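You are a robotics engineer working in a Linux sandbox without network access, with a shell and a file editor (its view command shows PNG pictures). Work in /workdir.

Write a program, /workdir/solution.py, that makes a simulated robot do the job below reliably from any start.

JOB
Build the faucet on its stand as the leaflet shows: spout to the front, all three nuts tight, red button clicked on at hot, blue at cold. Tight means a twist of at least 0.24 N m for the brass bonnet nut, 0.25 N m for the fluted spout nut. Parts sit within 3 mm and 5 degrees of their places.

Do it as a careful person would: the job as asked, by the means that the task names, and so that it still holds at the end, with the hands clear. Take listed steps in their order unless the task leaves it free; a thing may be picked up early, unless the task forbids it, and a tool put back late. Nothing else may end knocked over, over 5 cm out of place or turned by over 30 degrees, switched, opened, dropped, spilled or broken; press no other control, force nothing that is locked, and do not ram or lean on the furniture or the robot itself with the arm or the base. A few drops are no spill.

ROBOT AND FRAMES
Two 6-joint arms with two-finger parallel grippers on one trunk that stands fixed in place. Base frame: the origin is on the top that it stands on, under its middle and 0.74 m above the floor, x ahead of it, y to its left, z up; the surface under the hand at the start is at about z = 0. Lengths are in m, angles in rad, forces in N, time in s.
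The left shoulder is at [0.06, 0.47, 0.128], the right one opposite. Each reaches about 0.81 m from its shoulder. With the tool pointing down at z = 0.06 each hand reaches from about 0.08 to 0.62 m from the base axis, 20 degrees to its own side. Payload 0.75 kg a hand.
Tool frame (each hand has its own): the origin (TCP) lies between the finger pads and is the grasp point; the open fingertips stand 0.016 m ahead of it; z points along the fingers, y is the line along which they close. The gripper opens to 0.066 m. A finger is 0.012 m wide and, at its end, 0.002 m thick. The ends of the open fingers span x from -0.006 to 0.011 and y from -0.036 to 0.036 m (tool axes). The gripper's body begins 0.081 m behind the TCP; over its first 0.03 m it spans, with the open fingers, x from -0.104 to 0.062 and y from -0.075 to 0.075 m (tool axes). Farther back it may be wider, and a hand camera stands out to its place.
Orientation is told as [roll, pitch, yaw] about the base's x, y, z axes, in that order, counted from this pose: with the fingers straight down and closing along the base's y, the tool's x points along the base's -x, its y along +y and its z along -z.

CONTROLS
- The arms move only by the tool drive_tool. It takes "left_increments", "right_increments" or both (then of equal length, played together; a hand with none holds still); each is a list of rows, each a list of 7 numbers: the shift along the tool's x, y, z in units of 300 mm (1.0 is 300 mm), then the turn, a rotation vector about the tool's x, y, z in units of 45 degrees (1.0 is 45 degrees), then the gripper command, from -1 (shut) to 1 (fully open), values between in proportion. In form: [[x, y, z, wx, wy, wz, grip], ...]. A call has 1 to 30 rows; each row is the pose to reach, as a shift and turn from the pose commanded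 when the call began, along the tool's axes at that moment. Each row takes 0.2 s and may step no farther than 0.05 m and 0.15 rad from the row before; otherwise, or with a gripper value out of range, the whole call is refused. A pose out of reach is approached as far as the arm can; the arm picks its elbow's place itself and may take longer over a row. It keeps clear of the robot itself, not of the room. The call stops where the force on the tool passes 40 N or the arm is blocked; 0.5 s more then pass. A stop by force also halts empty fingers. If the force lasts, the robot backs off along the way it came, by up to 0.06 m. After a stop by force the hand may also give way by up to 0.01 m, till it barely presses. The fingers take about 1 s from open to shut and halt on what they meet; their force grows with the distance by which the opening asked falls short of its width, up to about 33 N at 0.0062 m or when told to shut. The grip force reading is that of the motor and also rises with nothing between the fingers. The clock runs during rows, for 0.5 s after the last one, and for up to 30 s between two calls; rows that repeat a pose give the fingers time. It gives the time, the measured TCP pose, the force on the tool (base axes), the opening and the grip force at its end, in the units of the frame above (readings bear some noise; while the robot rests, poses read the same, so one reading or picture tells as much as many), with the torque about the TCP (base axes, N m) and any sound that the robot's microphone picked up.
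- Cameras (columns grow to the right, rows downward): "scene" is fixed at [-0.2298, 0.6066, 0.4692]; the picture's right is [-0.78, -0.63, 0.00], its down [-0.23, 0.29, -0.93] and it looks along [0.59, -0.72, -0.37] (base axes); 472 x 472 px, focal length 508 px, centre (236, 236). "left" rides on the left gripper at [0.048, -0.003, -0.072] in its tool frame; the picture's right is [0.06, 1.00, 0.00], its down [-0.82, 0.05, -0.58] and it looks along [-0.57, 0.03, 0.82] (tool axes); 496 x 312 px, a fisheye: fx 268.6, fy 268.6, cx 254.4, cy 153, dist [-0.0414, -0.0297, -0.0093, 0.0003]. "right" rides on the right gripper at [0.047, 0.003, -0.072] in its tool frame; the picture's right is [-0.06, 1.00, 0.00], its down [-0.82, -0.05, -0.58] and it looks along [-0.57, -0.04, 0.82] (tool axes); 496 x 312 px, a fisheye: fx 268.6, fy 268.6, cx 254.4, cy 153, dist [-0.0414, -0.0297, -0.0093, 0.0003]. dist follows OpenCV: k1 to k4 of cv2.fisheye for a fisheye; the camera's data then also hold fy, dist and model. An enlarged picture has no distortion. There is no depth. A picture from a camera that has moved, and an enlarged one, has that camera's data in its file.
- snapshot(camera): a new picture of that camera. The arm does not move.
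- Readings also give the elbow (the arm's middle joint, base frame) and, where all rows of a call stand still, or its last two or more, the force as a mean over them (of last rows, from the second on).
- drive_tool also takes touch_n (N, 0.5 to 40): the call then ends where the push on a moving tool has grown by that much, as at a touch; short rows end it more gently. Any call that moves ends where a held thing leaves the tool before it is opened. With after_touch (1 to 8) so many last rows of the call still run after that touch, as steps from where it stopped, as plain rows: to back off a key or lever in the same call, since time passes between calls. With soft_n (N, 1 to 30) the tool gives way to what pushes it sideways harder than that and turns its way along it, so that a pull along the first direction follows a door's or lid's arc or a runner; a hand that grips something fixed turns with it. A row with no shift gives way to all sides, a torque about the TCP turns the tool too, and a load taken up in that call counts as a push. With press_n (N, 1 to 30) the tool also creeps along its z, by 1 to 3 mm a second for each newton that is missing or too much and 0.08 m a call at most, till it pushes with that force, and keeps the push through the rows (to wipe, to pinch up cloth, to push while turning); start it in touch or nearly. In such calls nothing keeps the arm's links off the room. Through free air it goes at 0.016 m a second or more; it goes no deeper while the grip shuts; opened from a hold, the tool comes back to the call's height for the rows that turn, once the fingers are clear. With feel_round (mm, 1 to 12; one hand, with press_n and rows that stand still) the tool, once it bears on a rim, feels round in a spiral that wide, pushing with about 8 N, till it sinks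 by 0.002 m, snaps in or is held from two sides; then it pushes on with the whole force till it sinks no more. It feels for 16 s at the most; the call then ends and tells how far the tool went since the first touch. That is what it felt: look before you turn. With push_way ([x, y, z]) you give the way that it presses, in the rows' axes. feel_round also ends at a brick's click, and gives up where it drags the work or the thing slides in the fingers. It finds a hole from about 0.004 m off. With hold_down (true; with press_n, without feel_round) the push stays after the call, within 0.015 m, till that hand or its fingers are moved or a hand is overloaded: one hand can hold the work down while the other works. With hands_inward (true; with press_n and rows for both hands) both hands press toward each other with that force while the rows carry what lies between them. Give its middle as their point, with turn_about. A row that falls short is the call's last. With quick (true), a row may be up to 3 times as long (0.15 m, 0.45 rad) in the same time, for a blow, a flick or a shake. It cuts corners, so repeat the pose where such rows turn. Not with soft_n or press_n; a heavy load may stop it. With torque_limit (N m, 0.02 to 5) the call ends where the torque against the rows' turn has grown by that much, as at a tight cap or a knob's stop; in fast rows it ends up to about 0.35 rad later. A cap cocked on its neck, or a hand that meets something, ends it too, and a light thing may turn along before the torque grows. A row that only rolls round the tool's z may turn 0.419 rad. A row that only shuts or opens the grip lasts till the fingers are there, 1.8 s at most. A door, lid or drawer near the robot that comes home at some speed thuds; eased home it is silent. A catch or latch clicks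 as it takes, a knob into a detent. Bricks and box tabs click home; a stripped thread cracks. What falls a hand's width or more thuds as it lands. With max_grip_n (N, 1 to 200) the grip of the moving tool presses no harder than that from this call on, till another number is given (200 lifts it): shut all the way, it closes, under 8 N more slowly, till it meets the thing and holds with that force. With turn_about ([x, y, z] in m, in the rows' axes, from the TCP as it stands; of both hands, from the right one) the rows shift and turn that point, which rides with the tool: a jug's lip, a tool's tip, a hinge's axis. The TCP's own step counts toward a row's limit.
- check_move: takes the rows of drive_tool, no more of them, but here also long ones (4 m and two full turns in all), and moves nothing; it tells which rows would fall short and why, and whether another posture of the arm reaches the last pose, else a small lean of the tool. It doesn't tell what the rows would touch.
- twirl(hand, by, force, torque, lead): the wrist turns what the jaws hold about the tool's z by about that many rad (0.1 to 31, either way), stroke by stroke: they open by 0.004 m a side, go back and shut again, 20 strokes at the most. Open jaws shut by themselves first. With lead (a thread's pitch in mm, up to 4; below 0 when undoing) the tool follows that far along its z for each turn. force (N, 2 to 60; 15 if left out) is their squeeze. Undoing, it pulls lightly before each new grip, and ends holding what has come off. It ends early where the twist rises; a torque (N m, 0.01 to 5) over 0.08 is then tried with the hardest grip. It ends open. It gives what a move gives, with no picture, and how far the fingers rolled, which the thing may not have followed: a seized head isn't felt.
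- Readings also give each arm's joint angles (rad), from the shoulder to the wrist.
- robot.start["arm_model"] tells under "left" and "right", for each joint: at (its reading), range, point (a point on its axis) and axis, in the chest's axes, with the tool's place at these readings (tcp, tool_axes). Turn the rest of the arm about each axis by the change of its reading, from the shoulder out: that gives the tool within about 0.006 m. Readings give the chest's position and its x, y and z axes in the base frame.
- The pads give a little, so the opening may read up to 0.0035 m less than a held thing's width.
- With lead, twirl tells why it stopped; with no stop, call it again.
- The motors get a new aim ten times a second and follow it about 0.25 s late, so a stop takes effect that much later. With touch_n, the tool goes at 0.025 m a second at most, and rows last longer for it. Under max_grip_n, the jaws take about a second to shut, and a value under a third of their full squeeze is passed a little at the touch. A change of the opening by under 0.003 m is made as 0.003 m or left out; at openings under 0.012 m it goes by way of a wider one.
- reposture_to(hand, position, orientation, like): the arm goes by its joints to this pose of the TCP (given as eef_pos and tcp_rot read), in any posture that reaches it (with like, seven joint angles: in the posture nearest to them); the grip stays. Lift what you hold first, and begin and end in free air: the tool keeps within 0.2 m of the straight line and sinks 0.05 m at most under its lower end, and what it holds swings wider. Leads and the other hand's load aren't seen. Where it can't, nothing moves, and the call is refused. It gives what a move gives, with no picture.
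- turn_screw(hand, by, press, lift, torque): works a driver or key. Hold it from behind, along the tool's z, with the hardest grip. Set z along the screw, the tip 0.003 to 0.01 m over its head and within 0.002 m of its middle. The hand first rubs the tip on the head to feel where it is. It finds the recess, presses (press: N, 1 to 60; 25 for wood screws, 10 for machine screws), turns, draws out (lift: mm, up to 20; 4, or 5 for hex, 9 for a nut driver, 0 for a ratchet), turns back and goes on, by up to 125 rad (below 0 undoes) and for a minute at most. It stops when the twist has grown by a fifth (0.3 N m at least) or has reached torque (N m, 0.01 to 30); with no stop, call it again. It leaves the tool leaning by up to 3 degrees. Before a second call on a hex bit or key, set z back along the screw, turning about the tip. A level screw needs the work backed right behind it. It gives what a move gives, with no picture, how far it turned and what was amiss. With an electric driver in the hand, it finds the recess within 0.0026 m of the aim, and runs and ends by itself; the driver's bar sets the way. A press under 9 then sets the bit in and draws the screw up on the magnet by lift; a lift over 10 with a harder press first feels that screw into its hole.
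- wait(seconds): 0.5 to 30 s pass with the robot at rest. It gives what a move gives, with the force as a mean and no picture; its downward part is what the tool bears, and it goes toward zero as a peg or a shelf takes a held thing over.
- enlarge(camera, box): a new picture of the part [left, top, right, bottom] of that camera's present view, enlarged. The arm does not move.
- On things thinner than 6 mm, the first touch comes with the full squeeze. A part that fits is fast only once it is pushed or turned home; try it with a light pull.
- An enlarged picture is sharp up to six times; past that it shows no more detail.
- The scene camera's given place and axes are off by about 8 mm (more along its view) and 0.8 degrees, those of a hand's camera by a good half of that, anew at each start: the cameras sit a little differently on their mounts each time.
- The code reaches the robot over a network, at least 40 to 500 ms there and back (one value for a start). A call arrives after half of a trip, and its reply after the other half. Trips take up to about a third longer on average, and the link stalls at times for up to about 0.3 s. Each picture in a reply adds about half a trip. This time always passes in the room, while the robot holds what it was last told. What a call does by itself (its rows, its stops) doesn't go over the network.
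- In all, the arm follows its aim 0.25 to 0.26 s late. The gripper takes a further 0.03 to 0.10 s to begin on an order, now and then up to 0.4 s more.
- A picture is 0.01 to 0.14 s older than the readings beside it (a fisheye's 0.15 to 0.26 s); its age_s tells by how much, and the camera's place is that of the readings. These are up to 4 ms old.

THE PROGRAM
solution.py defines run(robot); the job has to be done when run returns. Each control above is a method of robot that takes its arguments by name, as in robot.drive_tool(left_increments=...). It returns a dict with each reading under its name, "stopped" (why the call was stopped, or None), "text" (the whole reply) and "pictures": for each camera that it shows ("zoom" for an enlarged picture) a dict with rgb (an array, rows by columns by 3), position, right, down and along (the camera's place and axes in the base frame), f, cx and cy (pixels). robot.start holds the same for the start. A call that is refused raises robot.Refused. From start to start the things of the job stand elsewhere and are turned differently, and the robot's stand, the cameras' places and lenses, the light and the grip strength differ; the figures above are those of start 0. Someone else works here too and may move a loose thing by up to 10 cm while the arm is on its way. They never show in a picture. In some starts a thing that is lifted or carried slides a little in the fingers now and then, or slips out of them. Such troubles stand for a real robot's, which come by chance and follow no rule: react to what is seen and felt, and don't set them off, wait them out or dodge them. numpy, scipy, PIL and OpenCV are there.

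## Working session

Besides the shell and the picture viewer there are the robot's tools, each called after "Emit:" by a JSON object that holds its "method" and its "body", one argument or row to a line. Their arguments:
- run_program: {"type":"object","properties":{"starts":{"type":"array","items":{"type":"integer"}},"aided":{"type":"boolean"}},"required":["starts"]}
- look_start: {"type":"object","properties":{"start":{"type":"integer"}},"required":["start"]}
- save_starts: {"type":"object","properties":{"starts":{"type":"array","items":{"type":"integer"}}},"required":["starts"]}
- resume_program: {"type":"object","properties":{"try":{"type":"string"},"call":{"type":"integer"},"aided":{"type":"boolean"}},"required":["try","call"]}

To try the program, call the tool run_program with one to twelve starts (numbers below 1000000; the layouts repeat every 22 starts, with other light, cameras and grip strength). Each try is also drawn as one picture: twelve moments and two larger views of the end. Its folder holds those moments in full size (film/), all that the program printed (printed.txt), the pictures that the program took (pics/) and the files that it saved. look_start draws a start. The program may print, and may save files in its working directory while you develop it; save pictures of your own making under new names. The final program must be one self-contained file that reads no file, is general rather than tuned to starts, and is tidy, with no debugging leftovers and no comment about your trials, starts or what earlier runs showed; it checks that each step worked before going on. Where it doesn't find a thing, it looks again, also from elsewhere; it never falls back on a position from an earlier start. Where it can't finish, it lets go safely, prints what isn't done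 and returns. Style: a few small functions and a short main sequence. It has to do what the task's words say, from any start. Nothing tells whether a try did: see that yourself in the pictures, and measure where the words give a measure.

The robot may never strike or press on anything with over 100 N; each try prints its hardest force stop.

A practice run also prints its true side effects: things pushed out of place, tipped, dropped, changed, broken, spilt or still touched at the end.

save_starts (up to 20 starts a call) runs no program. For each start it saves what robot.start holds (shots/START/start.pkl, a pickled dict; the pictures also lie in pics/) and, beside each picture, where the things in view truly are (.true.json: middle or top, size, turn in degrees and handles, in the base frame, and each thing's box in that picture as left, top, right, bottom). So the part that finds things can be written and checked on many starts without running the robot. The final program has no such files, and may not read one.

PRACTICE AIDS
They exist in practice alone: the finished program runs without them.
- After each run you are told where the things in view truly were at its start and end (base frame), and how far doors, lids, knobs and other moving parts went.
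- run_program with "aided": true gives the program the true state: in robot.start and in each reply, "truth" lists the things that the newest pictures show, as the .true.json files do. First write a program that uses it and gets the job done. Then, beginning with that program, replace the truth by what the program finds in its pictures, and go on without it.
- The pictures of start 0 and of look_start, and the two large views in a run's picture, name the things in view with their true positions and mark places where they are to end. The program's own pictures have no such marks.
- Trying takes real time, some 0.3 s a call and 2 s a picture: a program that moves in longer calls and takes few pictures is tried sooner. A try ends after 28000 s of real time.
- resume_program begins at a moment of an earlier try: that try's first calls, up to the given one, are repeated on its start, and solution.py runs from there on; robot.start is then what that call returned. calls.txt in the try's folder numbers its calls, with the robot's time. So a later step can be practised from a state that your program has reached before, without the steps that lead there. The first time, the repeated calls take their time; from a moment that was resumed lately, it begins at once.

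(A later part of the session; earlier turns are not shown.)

```bash
cd /workdir; cat src/a_geometry.py src/b_shapes.py
```

```text
"""Builds the faucet on its stand with two arms, guided by the hand cameras and by touch."""
from dataclasses import dataclass, replace
from functools import lru_cache

import cv2
import numpy as np
from scipy.ndimage import gaussian_filter1d
from scipy.optimize import linprog
from scipy.spatial.transform import Rotation

cv2.setNumThreads(1)
MM, DEGREE = 0.001, np.pi / 180
BACK, LEFT, UP = np.eye(3)


class Trouble(Exception):
    """A step did not work out."""


# ---------------------------------------------------------------- poses

def turn(vector):
    return cv2.Rodrigues(np.asarray(vector, float))[0]


def pose(position=(0, 0, 0), rotation=np.eye(3)):
    matrix = np.eye(4)
    matrix[:3, :3], matrix[:3, 3] = rotation, position
    return matrix


def nudged(matrix, step):
    """The pose shifted by step[:3] and turned by step[3:] about its own origin."""
    return pose(matrix[:3, 3] + step[:3], turn(step[3:]) @ matrix[:3, :3])


def gap(a, b):
    """The step that nudges pose a into pose b."""
    return np.r_[b[:3, 3] - a[:3, 3], Rotation.from_matrix(b[:3, :3] @ a[:3, :3].T).as_rotvec()]


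def raised(matrix, height):
    return pose(matrix[:3, 3] + height * UP, matrix[:3, :3])


def placed(matrix, points):
    return points @ matrix[:3, :3].T + matrix[:3, 3]


def pointing(yaw, lean=0.0):
    """Tool axes with the camera facing along yaw and the fingers leaning out that way."""
    return turn(yaw * UP) @ turn([0, -lean, 0]) @ np.diag([-1.0, 1.0, -1.0])


def upright(x, y, z, yaw=0.0):
    return pose((x, y, z), turn(yaw * UP))


def bearing(vector):
    return np.arctan2(vector[1], vector[0])


def wrapped(angle, period=2 * np.pi):
    return (angle + period / 2) % period - period / 2


def tilt(matrix):
    """The angle between a pose's z axis and the vertical."""
    return np.arccos(np.clip(matrix[2, 2], -1, 1))


def lattice(reach, step, *axes):
    """Shifts along the axes, up to reach either way."""
    ticks = np.arange(-round(reach / step), round(reach / step) + 1) * step
    return np.stack(np.meshgrid(*[ticks] * len(axes)), -1).reshape(-1, len(axes)) @ np.array(axes, float)


def invert(matrix):
    return pose(-matrix[:3, 3] @ matrix[:3, :3], matrix[:3, :3].T)


def spread(*deviations):
    """A covariance from standard deviations."""
    return np.diag(np.hstack(deviations) ** 2.0)


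def unit(vectors):
    return vectors / (np.linalg.norm(vectors, axis=-1, keepdims=True) + 1e-12)


def slopes(function, size, step=1e-5):
    """Value and Jacobian of a vector function at zero."""
    value = function(np.zeros(size))
    return value, np.stack([(function(e * step) - value) / step for e in np.eye(size)], -1)


# ---------------------------------------------------------------- pictures

def camera_pose(picture):
    axes = np.array([picture['right'], picture['down'], picture['along']]).T
    return pose(picture['position'], Rotation.from_matrix(axes).as_matrix())


class View:
    """An undistorted picture with its camera's pose in the kit's frame."""

    def __init__(self, picture, camera, fingers=()):
        self.rgb = picture['rgb'].astype(np.float32)
        self.f, self.centre = picture['f'], np.array([picture['cx'], picture['cy']]) - 0.5
        self.camera, self.grains = camera, {}
        self.clear = np.zeros(self.rgb.shape[:2], np.uint8)
        self.clear[3:-3, 3:-3] = 1
        for corners in fingers:
            hull = cv2.convexHull(self.pixels(corners, np.eye(4)).round().astype(np.int32))
            cv2.fillConvexPoly(self.clear, hull, 0)

    @property
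    def eye(self):
        return self.camera[:3, 3]

    def pixels(self, points, camera=None):
        camera = self.camera if camera is None else camera
        local = (points - camera[:3, 3]) @ camera[:3, :3]
        return np.clip(self.centre + self.f * local[..., :2] / np.maximum(local[..., 2:], 1e-4), -2e4, 2e4)

    def colours(self, pixels):
        return cv2.remap(self.rgb, pixels.astype(np.float32), None, cv2.INTER_LINEAR, borderMode=cv2.BORDER_REPLICATE)

    def shows(self, pixels):
        x, y = np.clip(pixels.round().astype(int), 0, np.array(self.clear.shape[::-1]) - 1).T
        return self.clear[y, x].T > 0

    def trace(self, points, along, camera=None):
        """An outline's pixels and its normals there."""
        at = self.pixels(points, camera)
        run = unit(self.pixels(points + 1e-5 * along, camera) - at)
        return at, run[..., ::-1] * [-1, 1]

    def grain(self, blur):
        """How clearly an edge runs through each pixel, as a vector at twice its normal's angle."""
        if blur not in self.grains:
            smooth = cv2.GaussianBlur(self.rgb, None, 0.7)
            dx, dy = (cv2.Sobel(smooth, -1, *order, scale=1 / 8) for order in ((1, 0), (0, 1)))
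            grain = np.dstack([(dx * dx - dy * dy).sum(2), 2 * (dx * dy).sum(2)]) * self.clear[..., None]
            grain /= (dx * dx + dy * dy).sum(2, keepdims=True) + 40
            self.grains[blur] = np.dstack([cv2.GaussianBlur(grain, None, blur), self.clear])
        return self.grains[blur]

    def agreement(self, points, along, shifts, slack):
        """For each shift of an outline: how much of it runs along edges (within about slack), and how much is in view."""
        middle, axes = shifts.mean(0), self.camera[:3, :3]
        _, normal = self.trace(points + middle, along)
        a, b = (shifts @ axes).astype(np.float32), ((points - self.eye) @ axes).astype(np.float32)
        scale = np.float32(self.f) / np.maximum(a[:, 2:] + b[:, 2], np.float32(MM))
        x, y = ((a[:, k:k + 1] + b[:, k]) * scale + np.float32(self.centre[k]) for k in (0, 1))
        blur = max(0.6, round(2 * slack * float(np.median(scale[0]))) / 2)
        weights = np.zeros((len(points), 3, 2), np.float32)
        weights[:, 0, 0], weights[:, 1, 0], weights[:, 2, 1] = normal[:, 0] ** 2 - normal[:, 1] ** 2, 2 * normal.prod(1), 1
        grain = cv2.remap(self.grain(blur), x, y, cv2.INTER_LINEAR)
        return (grain.reshape(len(shifts), -1) @ weights.reshape(-1, 2)).T / len(points)

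    def edges(self, at, normal, tint, reach):
        """How far along each normal the strongest edge lies, and its strength.

        An outline runs anticlockwise round what it bounds; tint weighs the colours so that this is
        the brighter side, or is zero where any change of colour will do.
        """
        offsets = np.arange(-np.ceil(reach.max()) - 2, np.ceil(reach.max()) + 2.1, 0.5)
        across = at[:, None] + offsets[:, None] * normal[:, None]
        change = -2 * gaussian_filter1d(self.colours(across), 1.6, axis=1, order=1)
        score = np.where(tint.any(1)[:, None], (change * tint[:, None]).sum(2), np.linalg.norm(change, axis=2))
        peaks = (score >= np.roll(score, 1, 1)) & (score > np.roll(score, -1, 1)) & (abs(offsets) <= reach[:, None])
        merit = np.where(peaks & self.shows(across), score * np.exp(-(offsets / reach[:, None]) ** 2), 0)
        best, rows = np.clip(merit.argmax(1), 1, len(offsets) - 2), np.arange(len(at))
        before, peak, after = (score[rows, best + k] for k in (-1, 0, 1))
        offset = offsets[best] + np.clip(0.25 * (before - after) / np.minimum(before - 2 * peak + after, -1e-6), -0.5, 0.5)
        return offset, np.where(merit[rows, best] > 0, peak, 0)


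def fit(view, outline, camera_at, doubt, step=None, farthest=45):
    """Lays an outline onto the view's edges.

    camera_at(step) is the camera's pose in the outline's frame, and doubt the covariance of step.
    Gives the step, the information that the edges hold about it, and the share of them that fit.
    """
    prior, step = np.linalg.inv(doubt), np.zeros(len(doubt)) if step is None else step
    for narrowing in (1, 1, 0.6, 0.35, 0.2, 0.1, 0.05, 0):
        camera = camera_at(step)
        lines = outline(camera[:3, 3])
        seen = view.shows(view.pixels(lines[0], camera))
        if seen.sum() < 15:
            return 0 * step, 0 * doubt, 0.0
        points, along, tint = (column[seen] for column in lines)
        at, normal = view.trace(points, along, camera)
        _, jacobian = slopes(lambda more: (view.pixels(points, camera_at(step + more)) * normal).sum(1), len(step))
        reach = 2 + np.minimum(3 * np.sqrt(((jacobian @ doubt) * jacobian).sum(1)), farthest) * narrowing
        offset, strength = view.edges(at, normal, tint, reach)
        more = 0 * step
        for _ in range(8):
            trust = 3 * (strength > 7) / (1 + (3 * (jacobian @ more - offset) / reach) ** 2) ** 2
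            information = (jacobian.T * trust) @ jacobian
            more = np.linalg.solve(information + prior, (jacobian.T * trust) @ offset - prior @ step)
        step = step + more
    return step, information, np.mean((strength > 7) & (abs(offset) < 0.8))


def segments(corners, spacing):
    """Points and direction along each stretch of a broken line."""
    for a, b in zip(corners, corners[1:]):
        count = int(np.linalg.norm(b - a) / spacing) + 1
        yield a + (np.arange(count)[:, None] + 0.5) / count * (b - a), unit(b - a)


def joined(lines):
    """Points, directions and tints of several lines as one outline."""
    return [np.vstack([np.broadcast_to(line[k], line[0].shape) for line in lines]).astype(float) for k in range(3)]


# ---------------------------------------------------------------- the board and the stand
# The kit's frame: origin on the bench under the middle of the stand, x to the back, y toward HOT.

BOARD_TOP, STAND_TOP = 12 * MM, 42.5 * MM
BOARD = np.array([-87.4, 177.3, -350, 350]) * MM
STAND = np.array([-55.05, 55.05, -150.1, 150.1]) * MM
HOT, MIDDLE, COLD = 101.6 * MM, 0.0, -101.6 * MM
STAND_BEVEL = 2.5 * MM
LABELS = ((np.array([-51.7, -33.3, 76.5, 126.8]) * MM, STAND_TOP, (1, -1, 0)),
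          (np.array([-51.7, -33.3, -126.8, -76.5]) * MM, STAND_TOP, (-1, 0, 1)),
          (np.array([-87.3, -63.5, -325.5, -205.2]) * MM, BOARD_TOP, (-0.3, 0.3, 1)))


def sides(rectangle, height):
    """Points, direction and outward normal of each side of a level rectangle."""
    x0, x1, y0, y1 = rectangle
    corners = np.c_[[x0, x1, x1, x0, x0], [y0, y0, y1, y1, y0], [height] * 5]
    return [(points, along, np.cross(along, UP)) for points, along in segments(corners, 4 * MM)]


def kit_outline(eye):
    """The edges of board, stand and labels as seen from the eye: points, directions and tints."""
    lines = []
    for points, along, out in sides(BOARD, BOARD_TOP):
        lines.append((points * [1, 1, (eye - points[0]) @ out < 0], along, (1, 0, -1)))
    for points, along, out in sides(STAND, STAND_TOP):
        beyond, above = (eye - points[0]) @ out, eye[2] - STAND_TOP
        if beyond < 0:
            lines.append((points + STAND_BEVEL * (unit(out * above - UP * beyond) - out - UP), along, (-1, 0, 1)))
    lines += [(points, along, tint) for rectangle, height, tint in LABELS for points, along, _ in sides(rectangle, height)]
    return joined(lines)


def overhead(view, xs, ys, height):
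    """The picture laid out on a level plane, and where it shows that plane."""
    pixels = view.pixels(np.stack(np.broadcast_arrays(xs[:, None], ys[None], height), -1))
    return view.colours(pixels), view.shows(pixels)


def find_kit(view):
    """The kit's rough pose in the frame of the view's camera pose, by the look of the stand; or None."""
    cell = 4 * MM
    xs, ys = np.arange(0, 0.7, cell), np.arange(-0.5, 0.5, cell)
    rgb, shown = overhead(view, xs, ys, STAND_TOP)
    chroma = np.dstack([rgb[..., 0] - rgb[..., 2], rgb[..., 0] - rgb[..., 1]]) / (rgb.sum(2, keepdims=True) + 30)
    chroma = (chroma * shown[..., None]).astype(np.float32)
    grid = np.stack(np.meshgrid(*[np.arange(-45, 46) * cell] * 2, indexing='ij'), -1)
    best = (0.45, None)
    for yaw in np.radians(np.arange(-180, 180, 4)):
        x, y = (grid @ turn(yaw * UP)[:2, :2]).transpose(2, 0, 1)
        pattern = np.zeros((*x.shape, 2), np.float32)
        for (x0, x1, y0, y1), colour in ((BOARD * 2, (-0.15, -0.08)), (BOARD, (0.2, 0.08)), (STAND, (0, 0)),
                                         (LABELS[0][0], (0.3, 0.3)), (LABELS[1][0], (-0.3, -0.1))):
            pattern[(x0 < x) & (x < x1) & (y0 < y) & (y < y1)] = colour
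        _, score, _, (column, row) = cv2.minMaxLoc(cv2.matchTemplate(chroma, pattern, cv2.TM_CCOEFF_NORMED))
        if score > best[0]:
            best = (score, pose((xs[row + 45], ys[column + 45], 0), turn(yaw * UP)))
    return best[1]


# ---------------------------------------------------------------- the parts' shapes

def circle(radius, height, count=6):
    angles = np.arange(count) * 2 * np.pi / count
    return np.c_[radius * np.cos(angles), radius * np.sin(angles), np.full(count, height)]


class Solid:
    """A solid of revolution. Its profile (r, z in mm) runs outward, up, and back in; frame places its axis.

    Smooth corners of the profile show only against the background, plain ones not at all.
    """

    def __init__(self, *profile, frame=np.eye(4), smooth=(), plain=()):
        self.profile, self.frame, self.smooth, self.plain = np.array(profile) * MM, frame, smooth, plain
        self.normals = unit(np.roll(self.profile, -1, 0) - self.profile)[:, ::-1] * [1, -1]
        self.section = np.zeros((400, 200), np.uint8)
        cv2.fillPoly(self.section, [(np.array(profile) * 4).round().astype(np.int32) + [0, 1]], 1)
        self.section[:, 1:] = cv2.erode(self.section, np.ones((3, 3), np.uint8))[:, 1:]

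    def holds(self, points):
        x, y, z = np.moveaxis(placed(invert(self.frame), points) * (4 / MM), -1, 0)
        return self.section[np.clip(z + 1.5, 0, 399).astype(int), np.minimum(np.hypot(x, y) + 0.5, 199).astype(int)] > 0

    def skin(self):
        """Points all over its surface."""
        profile = np.vstack([self.profile, *(points for points, _ in segments(self.profile, 3 * MM))])
        return placed(self.frame, np.vstack([circle(r, z, int(r / (0.4 * MM)) + 1) for r, z in profile]))

    def lines(self, eye, spacing):
        """Its rims and flanks as seen from the eye."""
        eye = placed(invert(self.frame), eye)
        distance, lines = max(np.hypot(*eye[:2]), MM), []
        for k, (r, z) in enumerate(self.profile):
            if r == 0 or k in self.plain:
                continue
            out = circle(1, 0, int(2 * np.pi * r / spacing))
            before, after = (nr * (out @ eye - r) + nz * (eye[2] - z) > 0 for nr, nz in self.normals[[k - 1, k]])
            out = out[(before != after) | (before & (k not in self.smooth))]
            lines.append((out * r + z * UP, np.cross(UP, out)))
            (nr, nz), (r1, z1) = self.normals[k], self.profile[(k + 1) % len(self.profile)]
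            cosine = (r - nz * (eye[2] - z) / nr) / distance if nr > 0.05 else 1
            for angle in (bearing(eye) + sign * np.arccos(cosine) for sign in (1, -1) if abs(cosine) < 1):
                out = np.array([np.cos(angle), np.sin(angle), 0])
                lines += segments([out * r + z * UP, out * r1 + z1 * UP], spacing)
        return [(placed(self.frame, points), along @ self.frame[:3, :3].T, 0) for points, along in lines]


class Shape:
    """Solids, broken lines and unseen bulk (mm), with the origin in the middle of the part's foot."""

    def __init__(self, *solids, wires=(), bulk=()):
        self.solids, self.wires = solids, [np.array(wire) * MM for wire in wires]
        self.cloud = np.vstack([*(solid.skin() for solid in solids), *self.wires, np.reshape(bulk, (-1, 3)) * MM])
        self.size = np.linalg.norm(self.cloud, axis=1).max()
        self.round = len(solids) == 1 and not wires

    def outline(self, eye, spacing=1.2 * MM):
        lines = [(points, along, 0) for wire in self.wires for points, along in segments(wire, spacing)]
        lines = joined(lines + [line for solid in self.solids for line in solid.lines(eye, spacing)])
        rays = lines[0][:, None] + unit(eye - lines[0])[:, None] * np.geomspace(0.7 * MM, 60 * MM, 24)[:, None]
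        hidden = np.any([solid.holds(rays).any(1) for solid in self.solids], 0)
        return [column[~hidden] for column in lines]


def match(view, shape, place, shifts, turns, slack=0.5 * MM):
    """The shape's pose that suits the view best, within the shifts and turns from place, and how clearly it shows there."""
    def clarity(at, shifts):
        points, along, _ = shape.outline(placed(invert(at), view.eye))
        agreeing, seen = view.agreement(placed(at, points), along @ at[:3, :3].T, shifts, slack)
        return agreeing / np.maximum(seen, 0.3)

    scores = np.array([clarity(nudged(place, np.r_[0, 0, 0, vector]), shifts) - 0.05 * np.linalg.norm(vector) for vector in turns])
    scores -= 0.06 * np.linalg.norm(shifts, axis=1) / abs(shifts).max()
    best_turn, best_shift = np.unravel_index(scores.argmax(), scores.shape)
    place = nudged(place, np.r_[shifts[best_shift], turns[best_turn]])
    pixels = view.f * slack / np.linalg.norm(place[:3, 3] - view.eye)
    doubt = spread([0.01 * MM] * 3, [0.02 if shape.size > 0.1 else 1e-4] * 3)
    doubt[:3, :3] += shifts.T @ shifts / len(shifts)
    doubt[3:, 3:] += turns.T @ turns / len(turns)
    step, _, _ = fit(view, shape.outline, lambda more: invert(nudged(place, more)) @ view.camera, doubt, farthest=2 * pixels + 1)
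    place = nudged(place, step)
    return place, clarity(place, np.zeros((1, 3)))[0]


@lru_cache(None)
def rough_outline(shape, direction):
    return shape.outline(0.25 * unit(np.array(direction)), 2.2 * MM)[:2]


def hexagon(flats, height):
    return circle(flats / np.sqrt(3), height)[np.arange(7) % 6]


def arm_of_cross(k):
    frame = pose(11 * MM * UP, turn(k * np.pi / 2 * UP) @ turn([0, np.pi / 2, 0]))
    return Solid((0, 9), (4, 10), (3.5, 19), (6, 25), (6, 28), (3.5, 31), (0, 31), frame=frame, smooth=range(7))


def rod(start, end, radius):
    """A round rod between two points (x, z)."""
    run = np.subtract(end, start)
    frame = pose(np.insert(start, 1, 0) * MM, turn([0, np.arctan2(*run), 0]))
    return Solid((0, 0), (radius, 0), (radius, np.hypot(*run)), (0, np.hypot(*run)), frame=frame, smooth=[1], plain=[2])


def hole_of_plate(y):
    return Solid((13.7, 11.5), (20, 11.5), (20, 14), (13.7, 14), frame=pose((0, y, 0)), plain=(0, 1, 2))


PLATE = Shape(*map(hole_of_plate, (HOT, MIDDLE, COLD)),
              bulk=[(x, y, z) for x in range(-28, 29, 2) for y in range(-130, 131, 2) for z in (0, 14) if np.hypot(x, max(abs(y) - 102, 0)) <= 28])
SIDE_POST = Shape(Solid((0, 0), (13, 0), (13, 28.5), (12, 31.5), (9.7, 31.5), (9.7, 2), (0, 2), smooth=[2]))
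MIDDLE_POST = Shape(Solid((0, 0), (13, 0), (13, 73.7), (12, 76.7), (7.4, 76.7), (7.4, 52), (0, 52), smooth=[2]))
STEM = Shape(Solid((0, 0), (4, 0), (4, 17), (3, 20), (0, 20), smooth=[2], plain=[1]))
CARTRIDGE = Shape(Solid((0, 0), (9, 0), (9, 23), (12, 23), (12, 27), (4, 27), (4, 67), (3, 70), (0, 70), smooth=[6]))
GASKET = Shape(Solid((4.6, 0), (12.5, 0), (12.5, 2.5), (4.6, 2.5)))
BONNET = Shape(Solid((13, 0), (16, 0), (16, 20), (14.4, 22), (4.7, 22), (4.7, 18.5), (13, 18.5), plain=(0, 1, 2, 3, 6)),
               wires=[hexagon(32, 0), hexagon(32, 20), hexagon(29.2, 22), *zip(hexagon(32, 0)[1:], hexagon(32, 20)[1:])])
DOME = Shape(Solid((0, 0), (26.3, 0), (26.3, 2), (24.2, 4), (23.8, 24), (22.7, 30), (19.5, 34.2), (15, 36.5), (4.9, 38), (4.9, 30), (0, 30),
                   smooth=(4, 5, 6, 7), plain=[9]))
HANDLE = Shape(Solid((4.3, 0), (10.5, 0), (10.5, 18), (8.8, 20), (4.3, 20)), *map(arm_of_cross, range(4)))
RING = Shape(Solid((13.5, 0), (19.5, 0), (19.5, 3.3), (18.8, 4), (13.5, 4), smooth=[2]))
DIVERTER = Shape(Solid((0, 0), (6.5, 0), (6.5, 9), (4, 9), (4, 18), (6.5, 18), (6.5, 35), (5.5, 36), (0, 36), smooth=[6]))
CAP = Shape(Solid((0, 0), (19.1, 0), (19.1, 20), (17.9, 23.3), (11, 28), (0, 29), smooth=(2, 4)))
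BUTTON = Shape(Solid((0, 0), (10.4, 0), (10.4, 9.2), (9.8, 11.6), (0, 13.8), smooth=[2]))
HUB = Solid((13.7, 0), (20, 0), (20, 40), (18, 42), (13.7, 42), plain=[0])
SPOUT = Shape(HUB, rod((19, 20), (48, 22), 7.8), rod((48, 22), (132, 62), 7.8), rod((132, 62), (150, 61), 7.8), rod((160, 28), (160, 46), 10))
```

```bash
cd /workdir; cat src/c_hand.py src/d_parts.py
```

```text
# ---------------------------------------------------------------- the arms

JOINTS = [0, 1, 3, 4, 5, 6]
OPEN = 66 * MM
WRIST, REACH = 0.2, 0.596
STIFFNESS = np.array([200, 200, 320, 90, 70, 14.0])
PLAY = np.array([3, 17, 6.8, 2.5, 3, 3.3]) / 1000
# One finger, from its pad's face outward (tool axes): as two convex pieces, and the edge of its tip.
FINGER = np.array([[[-3.8, -0.4, 16.8], [7.6, -0.4, 16.8], [-3.8, 2.8, 16.8], [7.6, 2.8, 16.8],
                    [-11, -0.4, -25], [19, -0.4, -25], [-11, 22, -25], [19, 22, -25]],
                   [[-11, 2, -20], [19, 2, -20], [-11, 22, -20], [19, 22, -20],
                    [-14, 2, -58], [19, 2, -58], [-14, 50, -50], [19, 50, -45]]]) * MM
FINGERTIP = np.array([[7, 0, 16.3], [-3.2, 0, 16.3], [-6.7, 0, -5]]) * MM


@lru_cache(None)
def gripper(opening):
    """Points on the fingers, the gripper's body and the camera, in the tool's frame; the fingertips come first."""
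    fingers = [(x, sign * (opening / MM / 2 + y), 16.5 - back) for back in range(0, 97, 6) for sign in (1, -1)
               for x in np.linspace(max(-4 - 0.17 * back, -14), min(8 + 0.27 * back, 19), 5)
               for y in np.linspace(0, min(2.8 + 0.46 * back, 42), 3)]
    body = [(x, y, z) for x in np.linspace(-104, 62, 15) for y in np.linspace(-75, 75, 13) for z in (-81, -115)]
    camera = [(x, y, z) for x in (32, 45, 58, 70) for y in (-22, -7, 7, 22) for z in (-60, -85)]
    return np.array(fingers + body + camera) * MM


class Chain:
    """An arm's kinematics as the motors tell them, in the base frame."""

    def __init__(self, start, side):
        model, chest = start['arm_model'][side], pose(start['chest position'], np.array(start['chest axes']).T)
        self.zero, self.range = np.array(model['at'])[JOINTS], np.array(model['range'])[JOINTS]
        self.points = placed(chest, np.array(model['point'])[JOINTS])
        self.axes = unit(np.array(model['axis'])[JOINTS] @ chest[:3, :3].T)
        self.tool = chest @ pose(model['tcp'], Rotation.from_matrix(np.array(model['tool_axes']).T).as_matrix())

    def forward(self, angles):
        """The tool's pose and the Jacobian."""
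        moved, points, axes = np.eye(4), [], []
        for point, axis, angle in zip(self.points, self.axes, angles - self.zero):
            points.append(placed(moved, point))
            axes.append(moved[:3, :3] @ axis)
            rotation = turn(axis * angle)
            moved = moved @ pose(point - rotation @ point, rotation)
        tool = moved @ self.tool
        return tool, np.vstack([np.cross(axes, tool[:3, 3] - np.array(points)).T, np.transpose(axes)])

    def inverse(self, goal, angles, forward=None):
        """Joint angles for a pose, or None where it is out of reach."""
        for _ in range(40):
            tool, jacobian = (forward or self.forward)(angles)
            miss = gap(tool, goal)
            if abs(miss).max() < 2e-5:
                return angles if abs(angles[5]) < self.range[5, 1] else None
            step = np.linalg.solve(jacobian.T @ jacobian + 1e-6 * np.eye(6), jacobian.T @ miss)
            angles = angles + step * min(1, 0.4 / abs(step).max())
            angles = np.r_[np.clip(angles[:5], *self.range[:5].T), wrapped(angles[5])]
        return None


class Hand:
    """An arm with its gripper and camera. It works in the kit's frame and learns its own errors.

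    The errors are: joint offsets (0-5), sag (6-7), the camera's mount (8-13), the base's place (14-17)
    and a rest (18-23) that holds only near where it was seen.
    """

    REST = np.array([0.7, 0.7, 0.7, 2, 2, 1.5]) * MM

    def __init__(self, robot, side):
        self.robot, self.side, self.chain = robot, side, Chain(robot.start, side)
        self.outward = 1 if side == 'left' else -1
        self.seat = self.mount = invert(self.chain.tool) @ camera_pose(robot.start['pictures'][side])
        self.lens = robot.start['pictures'][side]
        self.kit = np.eye(4)
        self.errors = np.zeros(24)
        self.doubt = spread(0.03, 0.015, 0.015, 0.05, 0.02, 0.05, 0.03, 0.03, [0.004] * 3, [0.006] * 3,
                            0.03, 0.03, 0.002, 0.08, self.REST)
        self.angles = self.order = self.chain.zero
        self.bias, self.lessons = np.zeros(6), 0
        self.opening, self.load, self.grip, self.snaps = OPEN, None, None, 0
        self.note(robot.start)

    # ---- where the hand is

    def camera(self, errors=None, angles=None):
        errors, angles = self.errors if errors is None else errors, self.angles if angles is None else angles
        forearm = 0.3 * np.cos(angles[1] + angles[2] - 1.37)
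        sag = np.array([0, errors[6] * (0.306 * np.sin(angles[1] + 0.196) + forearm - 0.45), errors[7] * (forearm - 0.3), 0, 0, 0])
        tool = pose(errors[14:17], turn(errors[17] * UP)) @ invert(self.kit) @ self.chain.forward(angles + errors[:6] + sag)[0]
        return nudged(tool, errors[18:]) @ nudged(self.mount, errors[8:14])

    def true_forward(self, angles):
        axes = turn(self.errors[17] * UP) @ self.kit[:3, :3].T
        return self.camera(angles=angles) @ invert(self.seat), np.kron(np.eye(2), axes) @ self.chain.forward(angles)[1]

    @property
    def tool(self):
        return self.true_forward(self.angles)[0]

    def angles_for(self, goal, near=None):
        return self.chain.inverse(goal, self.angles if near is None else near, self.true_forward)

    @property
    def shoulder(self):
        return placed(pose(self.errors[14:17], turn(self.errors[17] * UP)) @ invert(self.kit), self.chain.points[1])

    def arm(self, tool):
        """From the shoulder to the wrist, for a pose of the tool."""
        return placed(tool, -WRIST * UP) - self.shoulder

    def within_reach(self, tool):
        """The pose, drawn in toward the shoulder if need be."""
        arm = self.arm(tool)
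        excess = np.hypot(*arm[:2]) - np.sqrt(REACH ** 2 - arm[2] ** 2)
        return pose(tool[:3, 3] - max(excess, 0) * unit(arm * [1, 1, 0]), tool[:3, :3])

    def above(self, goal):
        return self.tool[2, 3] - goal[2, 3]

    def note(self, reply):
        """Takes in the readings of a reply."""
        self.reply, side = reply, self.side
        self.width, self.force = reply[side + '_width'], np.array(reply[side + '_wrist_force'])
        self.twist = reply[side + '_moment'][2]
        rotation = Rotation.from_euler('xyz', reply[side + '_tcp_rot']).as_matrix() @ pointing(0)
        self.arrive(pose(reply[side + '_eef_pos'], rotation), np.array(reply[side + '_joint angles'])[JOINTS])

    def arrive(self, tool, near):
        """Follows the hand to a read pose; the farther it went, the less of the local rest holds."""
        angles = self.chain.inverse(tool, near)
        angles = near if angles is None else angles
        keep = np.ones(24)
        keep[18:] = np.exp(-np.linalg.norm((angles - self.angles) * [1, 1, 0.6, 1, 0.6, 0.3]) / 0.6)
        self.errors = self.errors * keep
        self.doubt = self.doubt * np.outer(keep, keep) + np.diag(np.r_[np.zeros(18), self.REST ** 2] * (1 - keep ** 2))
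        self.angles = angles

    # ---- seeing

    def fingers(self):
        """The fingers' pieces in the camera's frame."""
        to_camera = invert(self.seat)
        return [placed(to_camera, (piece + [0, self.width / 2, 0]) * [1, sign, 1]) for piece in FINGER for sign in (1, -1)]

    def picture(self, box, hidden=()):
        picture = self.robot.enlarge(camera=self.side, box=[float(edge) for edge in box])['pictures']['zoom']
        return View(picture, self.camera(), [*self.fingers(), *hidden])

    def close_up(self, points, margin=10 * MM):
        """An enlarged picture of the points, as far as they lie round the fingers."""
        camera, lens = self.camera(), self.lens
        local = (points - camera[:3, 3]) @ camera[:3, :3]
        matrix = np.array([[lens['f'], 0, lens['cx']], [0, lens['fy'], lens['cy']], [0, 0, 1]])
        pixels = cv2.fisheye.projectPoints(local[None], np.zeros(3), np.zeros(3), matrix, np.array(lens['dist']))[0][0]
        margin *= lens['f'] / np.linalg.norm(local, axis=1).min()
        return self.picture([*np.clip(pixels.min(0) - margin, (100, 0), (370, 270)), *np.clip(pixels.max(0) + margin, (140, 40), (410, 310))])

    def locate(self):
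        """Finds where the hand truly is from the kit's edges in a wide picture; returns that, or None if they did not show."""
        view = self.picture([60, 0, 450, 220], [placed(invert(self.seat), self.load.cloud())] if self.load else [])
        _, jacobian = slopes(lambda more: gap(view.camera, self.camera(self.errors + more)), 24)
        for widening in (1, 9, 50):
            rest = spread([0.2 * MM] * 3, [0.001] * 3) * widening
            doubt = jacobian @ self.doubt @ jacobian.T * widening + rest
            step, information, share = fit(view, kit_outline, lambda more: nudged(view.camera, more), doubt)
            if share > 0.4:
                break
        else:
            log('  LOCATE FAILED %.2f' % share, keep(view, 'locate'))  #D
            return None
        if widening > 1 or np.linalg.norm(step[:3]) > 2.5 * MM or share < 0.55: log('   locate', widening, '%.2f' % share, mm(step))  #D
        self.doubt[18:, 18:] += rest
        doubt = jacobian @ self.doubt @ jacobian.T
        gain = self.doubt @ jacobian.T @ np.linalg.inv(doubt)
        self.doubt = self.doubt - gain @ (doubt - np.linalg.inv(np.linalg.inv(doubt) + information)) @ gain.T
        view.camera = nudged(view.camera, step)
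        for _ in range(3):
            self.errors = self.errors + gain @ gap(self.camera(), view.camera)
        return view

    def find_fingertips(self):
        """How well the open fingertips show, and how the camera sits by that."""
        view, guess = self.picture([120, 20, 390, 290]), nudged(self.mount, self.errors[8:14])
        view.clear[3:-3, 3:-3] = 1
        tips = [(FINGERTIP[::sign] + [0, self.width / 2, 0]) * [1, sign, 1] for sign in (1, -1)]
        outline = joined([(points, along, -0.6) for tip in tips for points, along in segments(tip, 0.5 * MM)])
        step, _, share = fit(view, lambda eye: outline, lambda more: nudged(guess, more), spread([2.5 * MM] * 3, 0.001, 0.001, 0.007))
        log('   tips %.2f' % share, mm(step))  #D
        return share, nudged(guess, step)

    # ---- moving

    def send(self, orders, **options):
        """Drives through joint orders; tells whether nothing stopped it."""
        queue, haste = [], 3 if 'quick' in options else 1
        for before, order in zip([self.order, *orders], orders):
            step = gap(self.chain.forward(before)[0], self.chain.forward(order)[0])
            count = int(max(np.linalg.norm(step[:3]) / 0.044, np.linalg.norm(step[3:]) / 0.145) / haste) + 1
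            queue += [before + (order - before) * (k + 1) / count for k in range(count)]
        for first in range(0, len(queue), 30):
            start, batch = invert(self.chain.forward(self.order)[0]), queue[first:first + 30]
            steps = [gap(np.eye(4), start @ self.chain.forward(order)[0]) for order in batch]
            rows = [[*map(float, step / ([0.3] * 3 + [np.pi / 4] * 3)), 2 * self.opening / OPEN - 1] for step in steps]
            self.note(self.robot.drive_tool(**{self.side + '_increments': rows}, **options))
            trace_call(self, batch)  #D
            self.order = batch[-1]
            self.snaps += 'snap' in self.reply['text'] or 'click' in self.reply['text']
            if self.reply['stopped']:
                self.order, self.lessons = self.angles, 0
                return False
        return True

    def lead(self, angles, way=np.zeros(6), press=0):
        """How far the order has to run ahead of joints that turn that way while the hand presses down."""
        lever = self.chain.forward(angles)[1][2]
        lead = self.bias + way * PLAY - press * lever / STIFFNESS
        lead[1] += (lever[1] + 0.4) * (0.035 - 0.027 * way[1]) - 0.0057
        return lead

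    def follow(self, path, press=None, way=np.zeros(6), **options):
        """Goes through joint angles. In free air (no press) it learns from how far it ends off."""
        orders, last = [], self.angles
        for angles in path:
            turning = abs(angles - last) > 5e-4
            way, last = np.where(turning, np.sign(angles - last), way), np.where(turning, angles, last)
            orders.append(np.clip(last + self.lead(last, way, press or 0), *self.chain.range.T))
        done = self.send([(self.order + orders[0]) / 2, *orders, orders[-1]], **options)
        if done and press is None:
            self.lessons += 1
            jacobian, gain = self.chain.forward(last)[1], np.maximum([0.25, 0.25, 0.6, 0.5, 0.5, 0.3], 1 / self.lessons)
            self.bias = self.bias + np.linalg.solve(jacobian, gain * (jacobian @ (last - self.angles)))
        return done

    def path(self, goals, pace):
        """Joint angles along straight lines through the poses."""
        start, path = self.tool, [self.angles]
        for goal in goals:
            step = gap(start, goal)
            count = int(max(np.linalg.norm(step[:3]) / pace, np.linalg.norm(step[3:]) / 0.11)) + 1
            for k in range(count):
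                path.append(self.angles_for(nudged(start, step * (k + 1) / count), path[-1]))
                if path[-1] is None:
                    raise Trouble('a place is out of reach')
            start = goal
        return path[1:]

    def move(self, *goals, pace=30 * MM, press=None):
        if not self.follow(self.path(goals, pace), press):
            raise Trouble(f'the {self.side} hand was stopped: {self.reply["stopped"]}')

    def check_stop(self):
        """A stop by force is no trouble while pressing; any other is."""
        if 'force' not in self.reply['stopped']:
            raise Trouble(f'the {self.side} hand was stopped: {self.reply["stopped"]}')

    def rise(self, height, pace=5 * MM):
        self.move(self.within_reach(raised(self.tool, height)), pace=pace, press=0)

    def jaws(self, opening):
        self.opening = opening
        self.send([self.order])
        self.send([self.order] * 2)

    def holding(self):
        """Whether the fingers are as far apart as their grip on the load should leave them."""
        return abs(self.width - self.opening) > MM and abs(self.width / MM - self.grip.width) < self.grip.give

    def downward(self):
        """The way that the joints turn when the hand sinks."""
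        return np.clip(2 * np.linalg.solve(self.true_forward(self.angles)[1], [0, 0, -1, 0, 0, 0]), -1, 1)


# ---------------------------------------------------------------- the kinds of part
# A colour is a list of ranges of log(R/G), log(B/G) and log(G), in hundredths, against the board's wood.

CHROME = [((-32, 10, -90), (12, 46, 90))]
BRASS = [((-12, -150, -90), (30, -22, 90)), ((-26, 12, 10), (0, 42, 90))]
WHITE = [((-28, 8, 5), (0, 42, 90))]
BLACK = [((-32, -8, -250), (16, 55, -72))]
BRICK = [((34, -6, -85), (72, 26, -15))]
GREEN = [((-110, -35, -100), (-45, 18, 45))]
RED = [((74, 12, -170), (160, 62, -40))]
BLUE = [((-110, 68, -110), (-46, 150, 10))]


@dataclass(frozen=True, eq=False)
class Grip:
    """How the fingers hold a part (mm and degrees, in the part's frame)."""
    low: float
    approach: float
    width: float
    release: float
    shut: float = 0
    give: float = 3
    along: float = 0
    spins: tuple = tuple(range(0, 360, 15))
    pitches: tuple = (0, 4, -4, 8, -8, 12, -12, 17, -17, 22, -22)

    def tool(self, spin, pitch):
        """The tool's pose, with the fingertips' lower corner at the height low."""
        axes = pointing(spin * DEGREE, pitch * DEGREE)
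        height = self.low + 4 * np.cos(pitch * DEGREE) + 5.5 * abs(np.sin(pitch * DEGREE))
        return pose((np.array([self.along, 0, height]) - axes @ [1.9, 0, 12]) * MM, axes)


@dataclass(frozen=True, eq=False)
class Kind:
    """A kind of part: how it looks and may lie about, and how the fingers fit it, press on its face, carry it and turn it."""
    name: str
    shape: Shape
    colour: list
    spots: np.ndarray
    clarity: float
    grip: Grip
    face: Grip
    count: int = 1
    rests: tuple = (np.eye(4),)
    carry: Grip = None
    lever: Grip = None
    falls: tuple = ()
    droop: float = 0


def rests(yaws=(0,), pitch=0, height=0):
    """Poses in which a part may rest on a level top."""
    return tuple(pose(height * MM * UP, turn(yaw * DEGREE * UP) @ turn(pitch * DEGREE * LEFT)) for yaw in yaws)


def face(height, opening):
    """The fingertips set on a part's top, on both sides of what sticks out of it."""
    return Grip(height, opening, 0, opening + 9, pitches=(0, 4, 8, 12))


deck_plate = Kind('deck plate', PLATE, CHROME, np.array([(x, y, 12) for x in (-19, 19) for y in (-110, -40, 40, 110)]), 0.3,
                  Grip(1.5, 66, 55, 66, spins=(90, 270)), face(14, 31), rests=rests(np.arange(0, 180, 1.5)))
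seal_ring = Kind('seal ring', RING, BLACK, circle(16.5, 4, 8), 0.3, Grip(2.3, 13, 20.7, 16, shut=26, pitches=(0, 4, -4)), face(4, 31), 2,
                 rests() + rests(height=8), carry=Grip(-1, 52, 27, 48, give=13))
red_button = Kind('red button', BUTTON, RED, circle(4, 12), 0.35, Grip(3, 33, 19.6, 33), face(13.5, 0))
blue_button = replace(red_button, name='blue button', colour=BLUE)
gasket = Kind('gasket', GASKET, BRICK, circle(8.5, 2.5), 0.3, Grip(-2, 37, 24, 36), face(2.5, 13), 2, rests() + rests(height=8.4))
diverter = Kind('diverter', DIVERTER, GREEN, np.outer([21, 25, 29, 33], UP), 0.15, Grip(24, 27, 11.5, 24), face(36, 0),
                rests=rests() + rests(range(0, 360, 10), 90, 6.5))
cartridge = Kind('cartridge', CARTRIDGE, WHITE, circle(8, 25), 0.25, Grip(28.5, 24, 7, 22), face(27, 13), 2,
                 falls=rests(range(0, 360, 6), 92, 12))
bonnet_nut = Kind('bonnet nut', BONNET, BRASS, circle(10, 22), 0.25, Grip(6, 46, 31, 46, spins=tuple(range(0, 360, 60))), face(22, 14), 2,
                  rests(range(0, 60, 10)))
dome = Kind('dome', DOME, CHROME, circle(13, 36), 0.35, Grip(10, 64, 49, 62), face(37.7, 14), 2)
between_arms = Grip(5, 30, 23, 30, give=4, spins=(45, 135, 225, 315))
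handle = Kind('handle', HANDLE, CHROME, np.r_[circle(26, 14, 4), circle(17, 13, 4)], 0.18, between_arms, face(20, 12), 2,
              rests(range(0, 90, 6)), lever=between_arms)
spout = Kind('spout', SPOUT, CHROME, np.r_[circle(16, 42, 4), [(x, 0, z) for x, z in ((35, 24), (60, 30), (90, 45), (120, 60), (145, 64))]], 0.2,
             Grip(32.5, 54, 39.6, 54, spins=(90, 270), pitches=(0, 4, -4, 8, -8)), face(42, 31),
             rests=sum((rests(range(0, 360, 2), pitch, pitch / 3) for pitch in (3, 7, 11, 15)), ()), droop=11,
             carry=Grip(17, 34, 15, 36, along=55, spins=(0, 180)), lever=Grip(38, 34, 15, 30, along=100, spins=(0, 180)))
spout_nut = Kind('spout nut', CAP, CHROME, circle(9, 27), 0.28, Grip(8, 52, 37, 50), face(29, 0))

# The kinds that are surest to be known come first.
KINDS = (deck_plate, seal_ring, red_button, blue_button, gasket, diverter, cartridge, bonnet_nut, dome, handle, spout, spout_nut)


@dataclass(eq=False)
class Part:
    kind: Kind
    place: np.ndarray

    def cloud(self):
        return placed(self.place, self.kind.shape.cloud)
```

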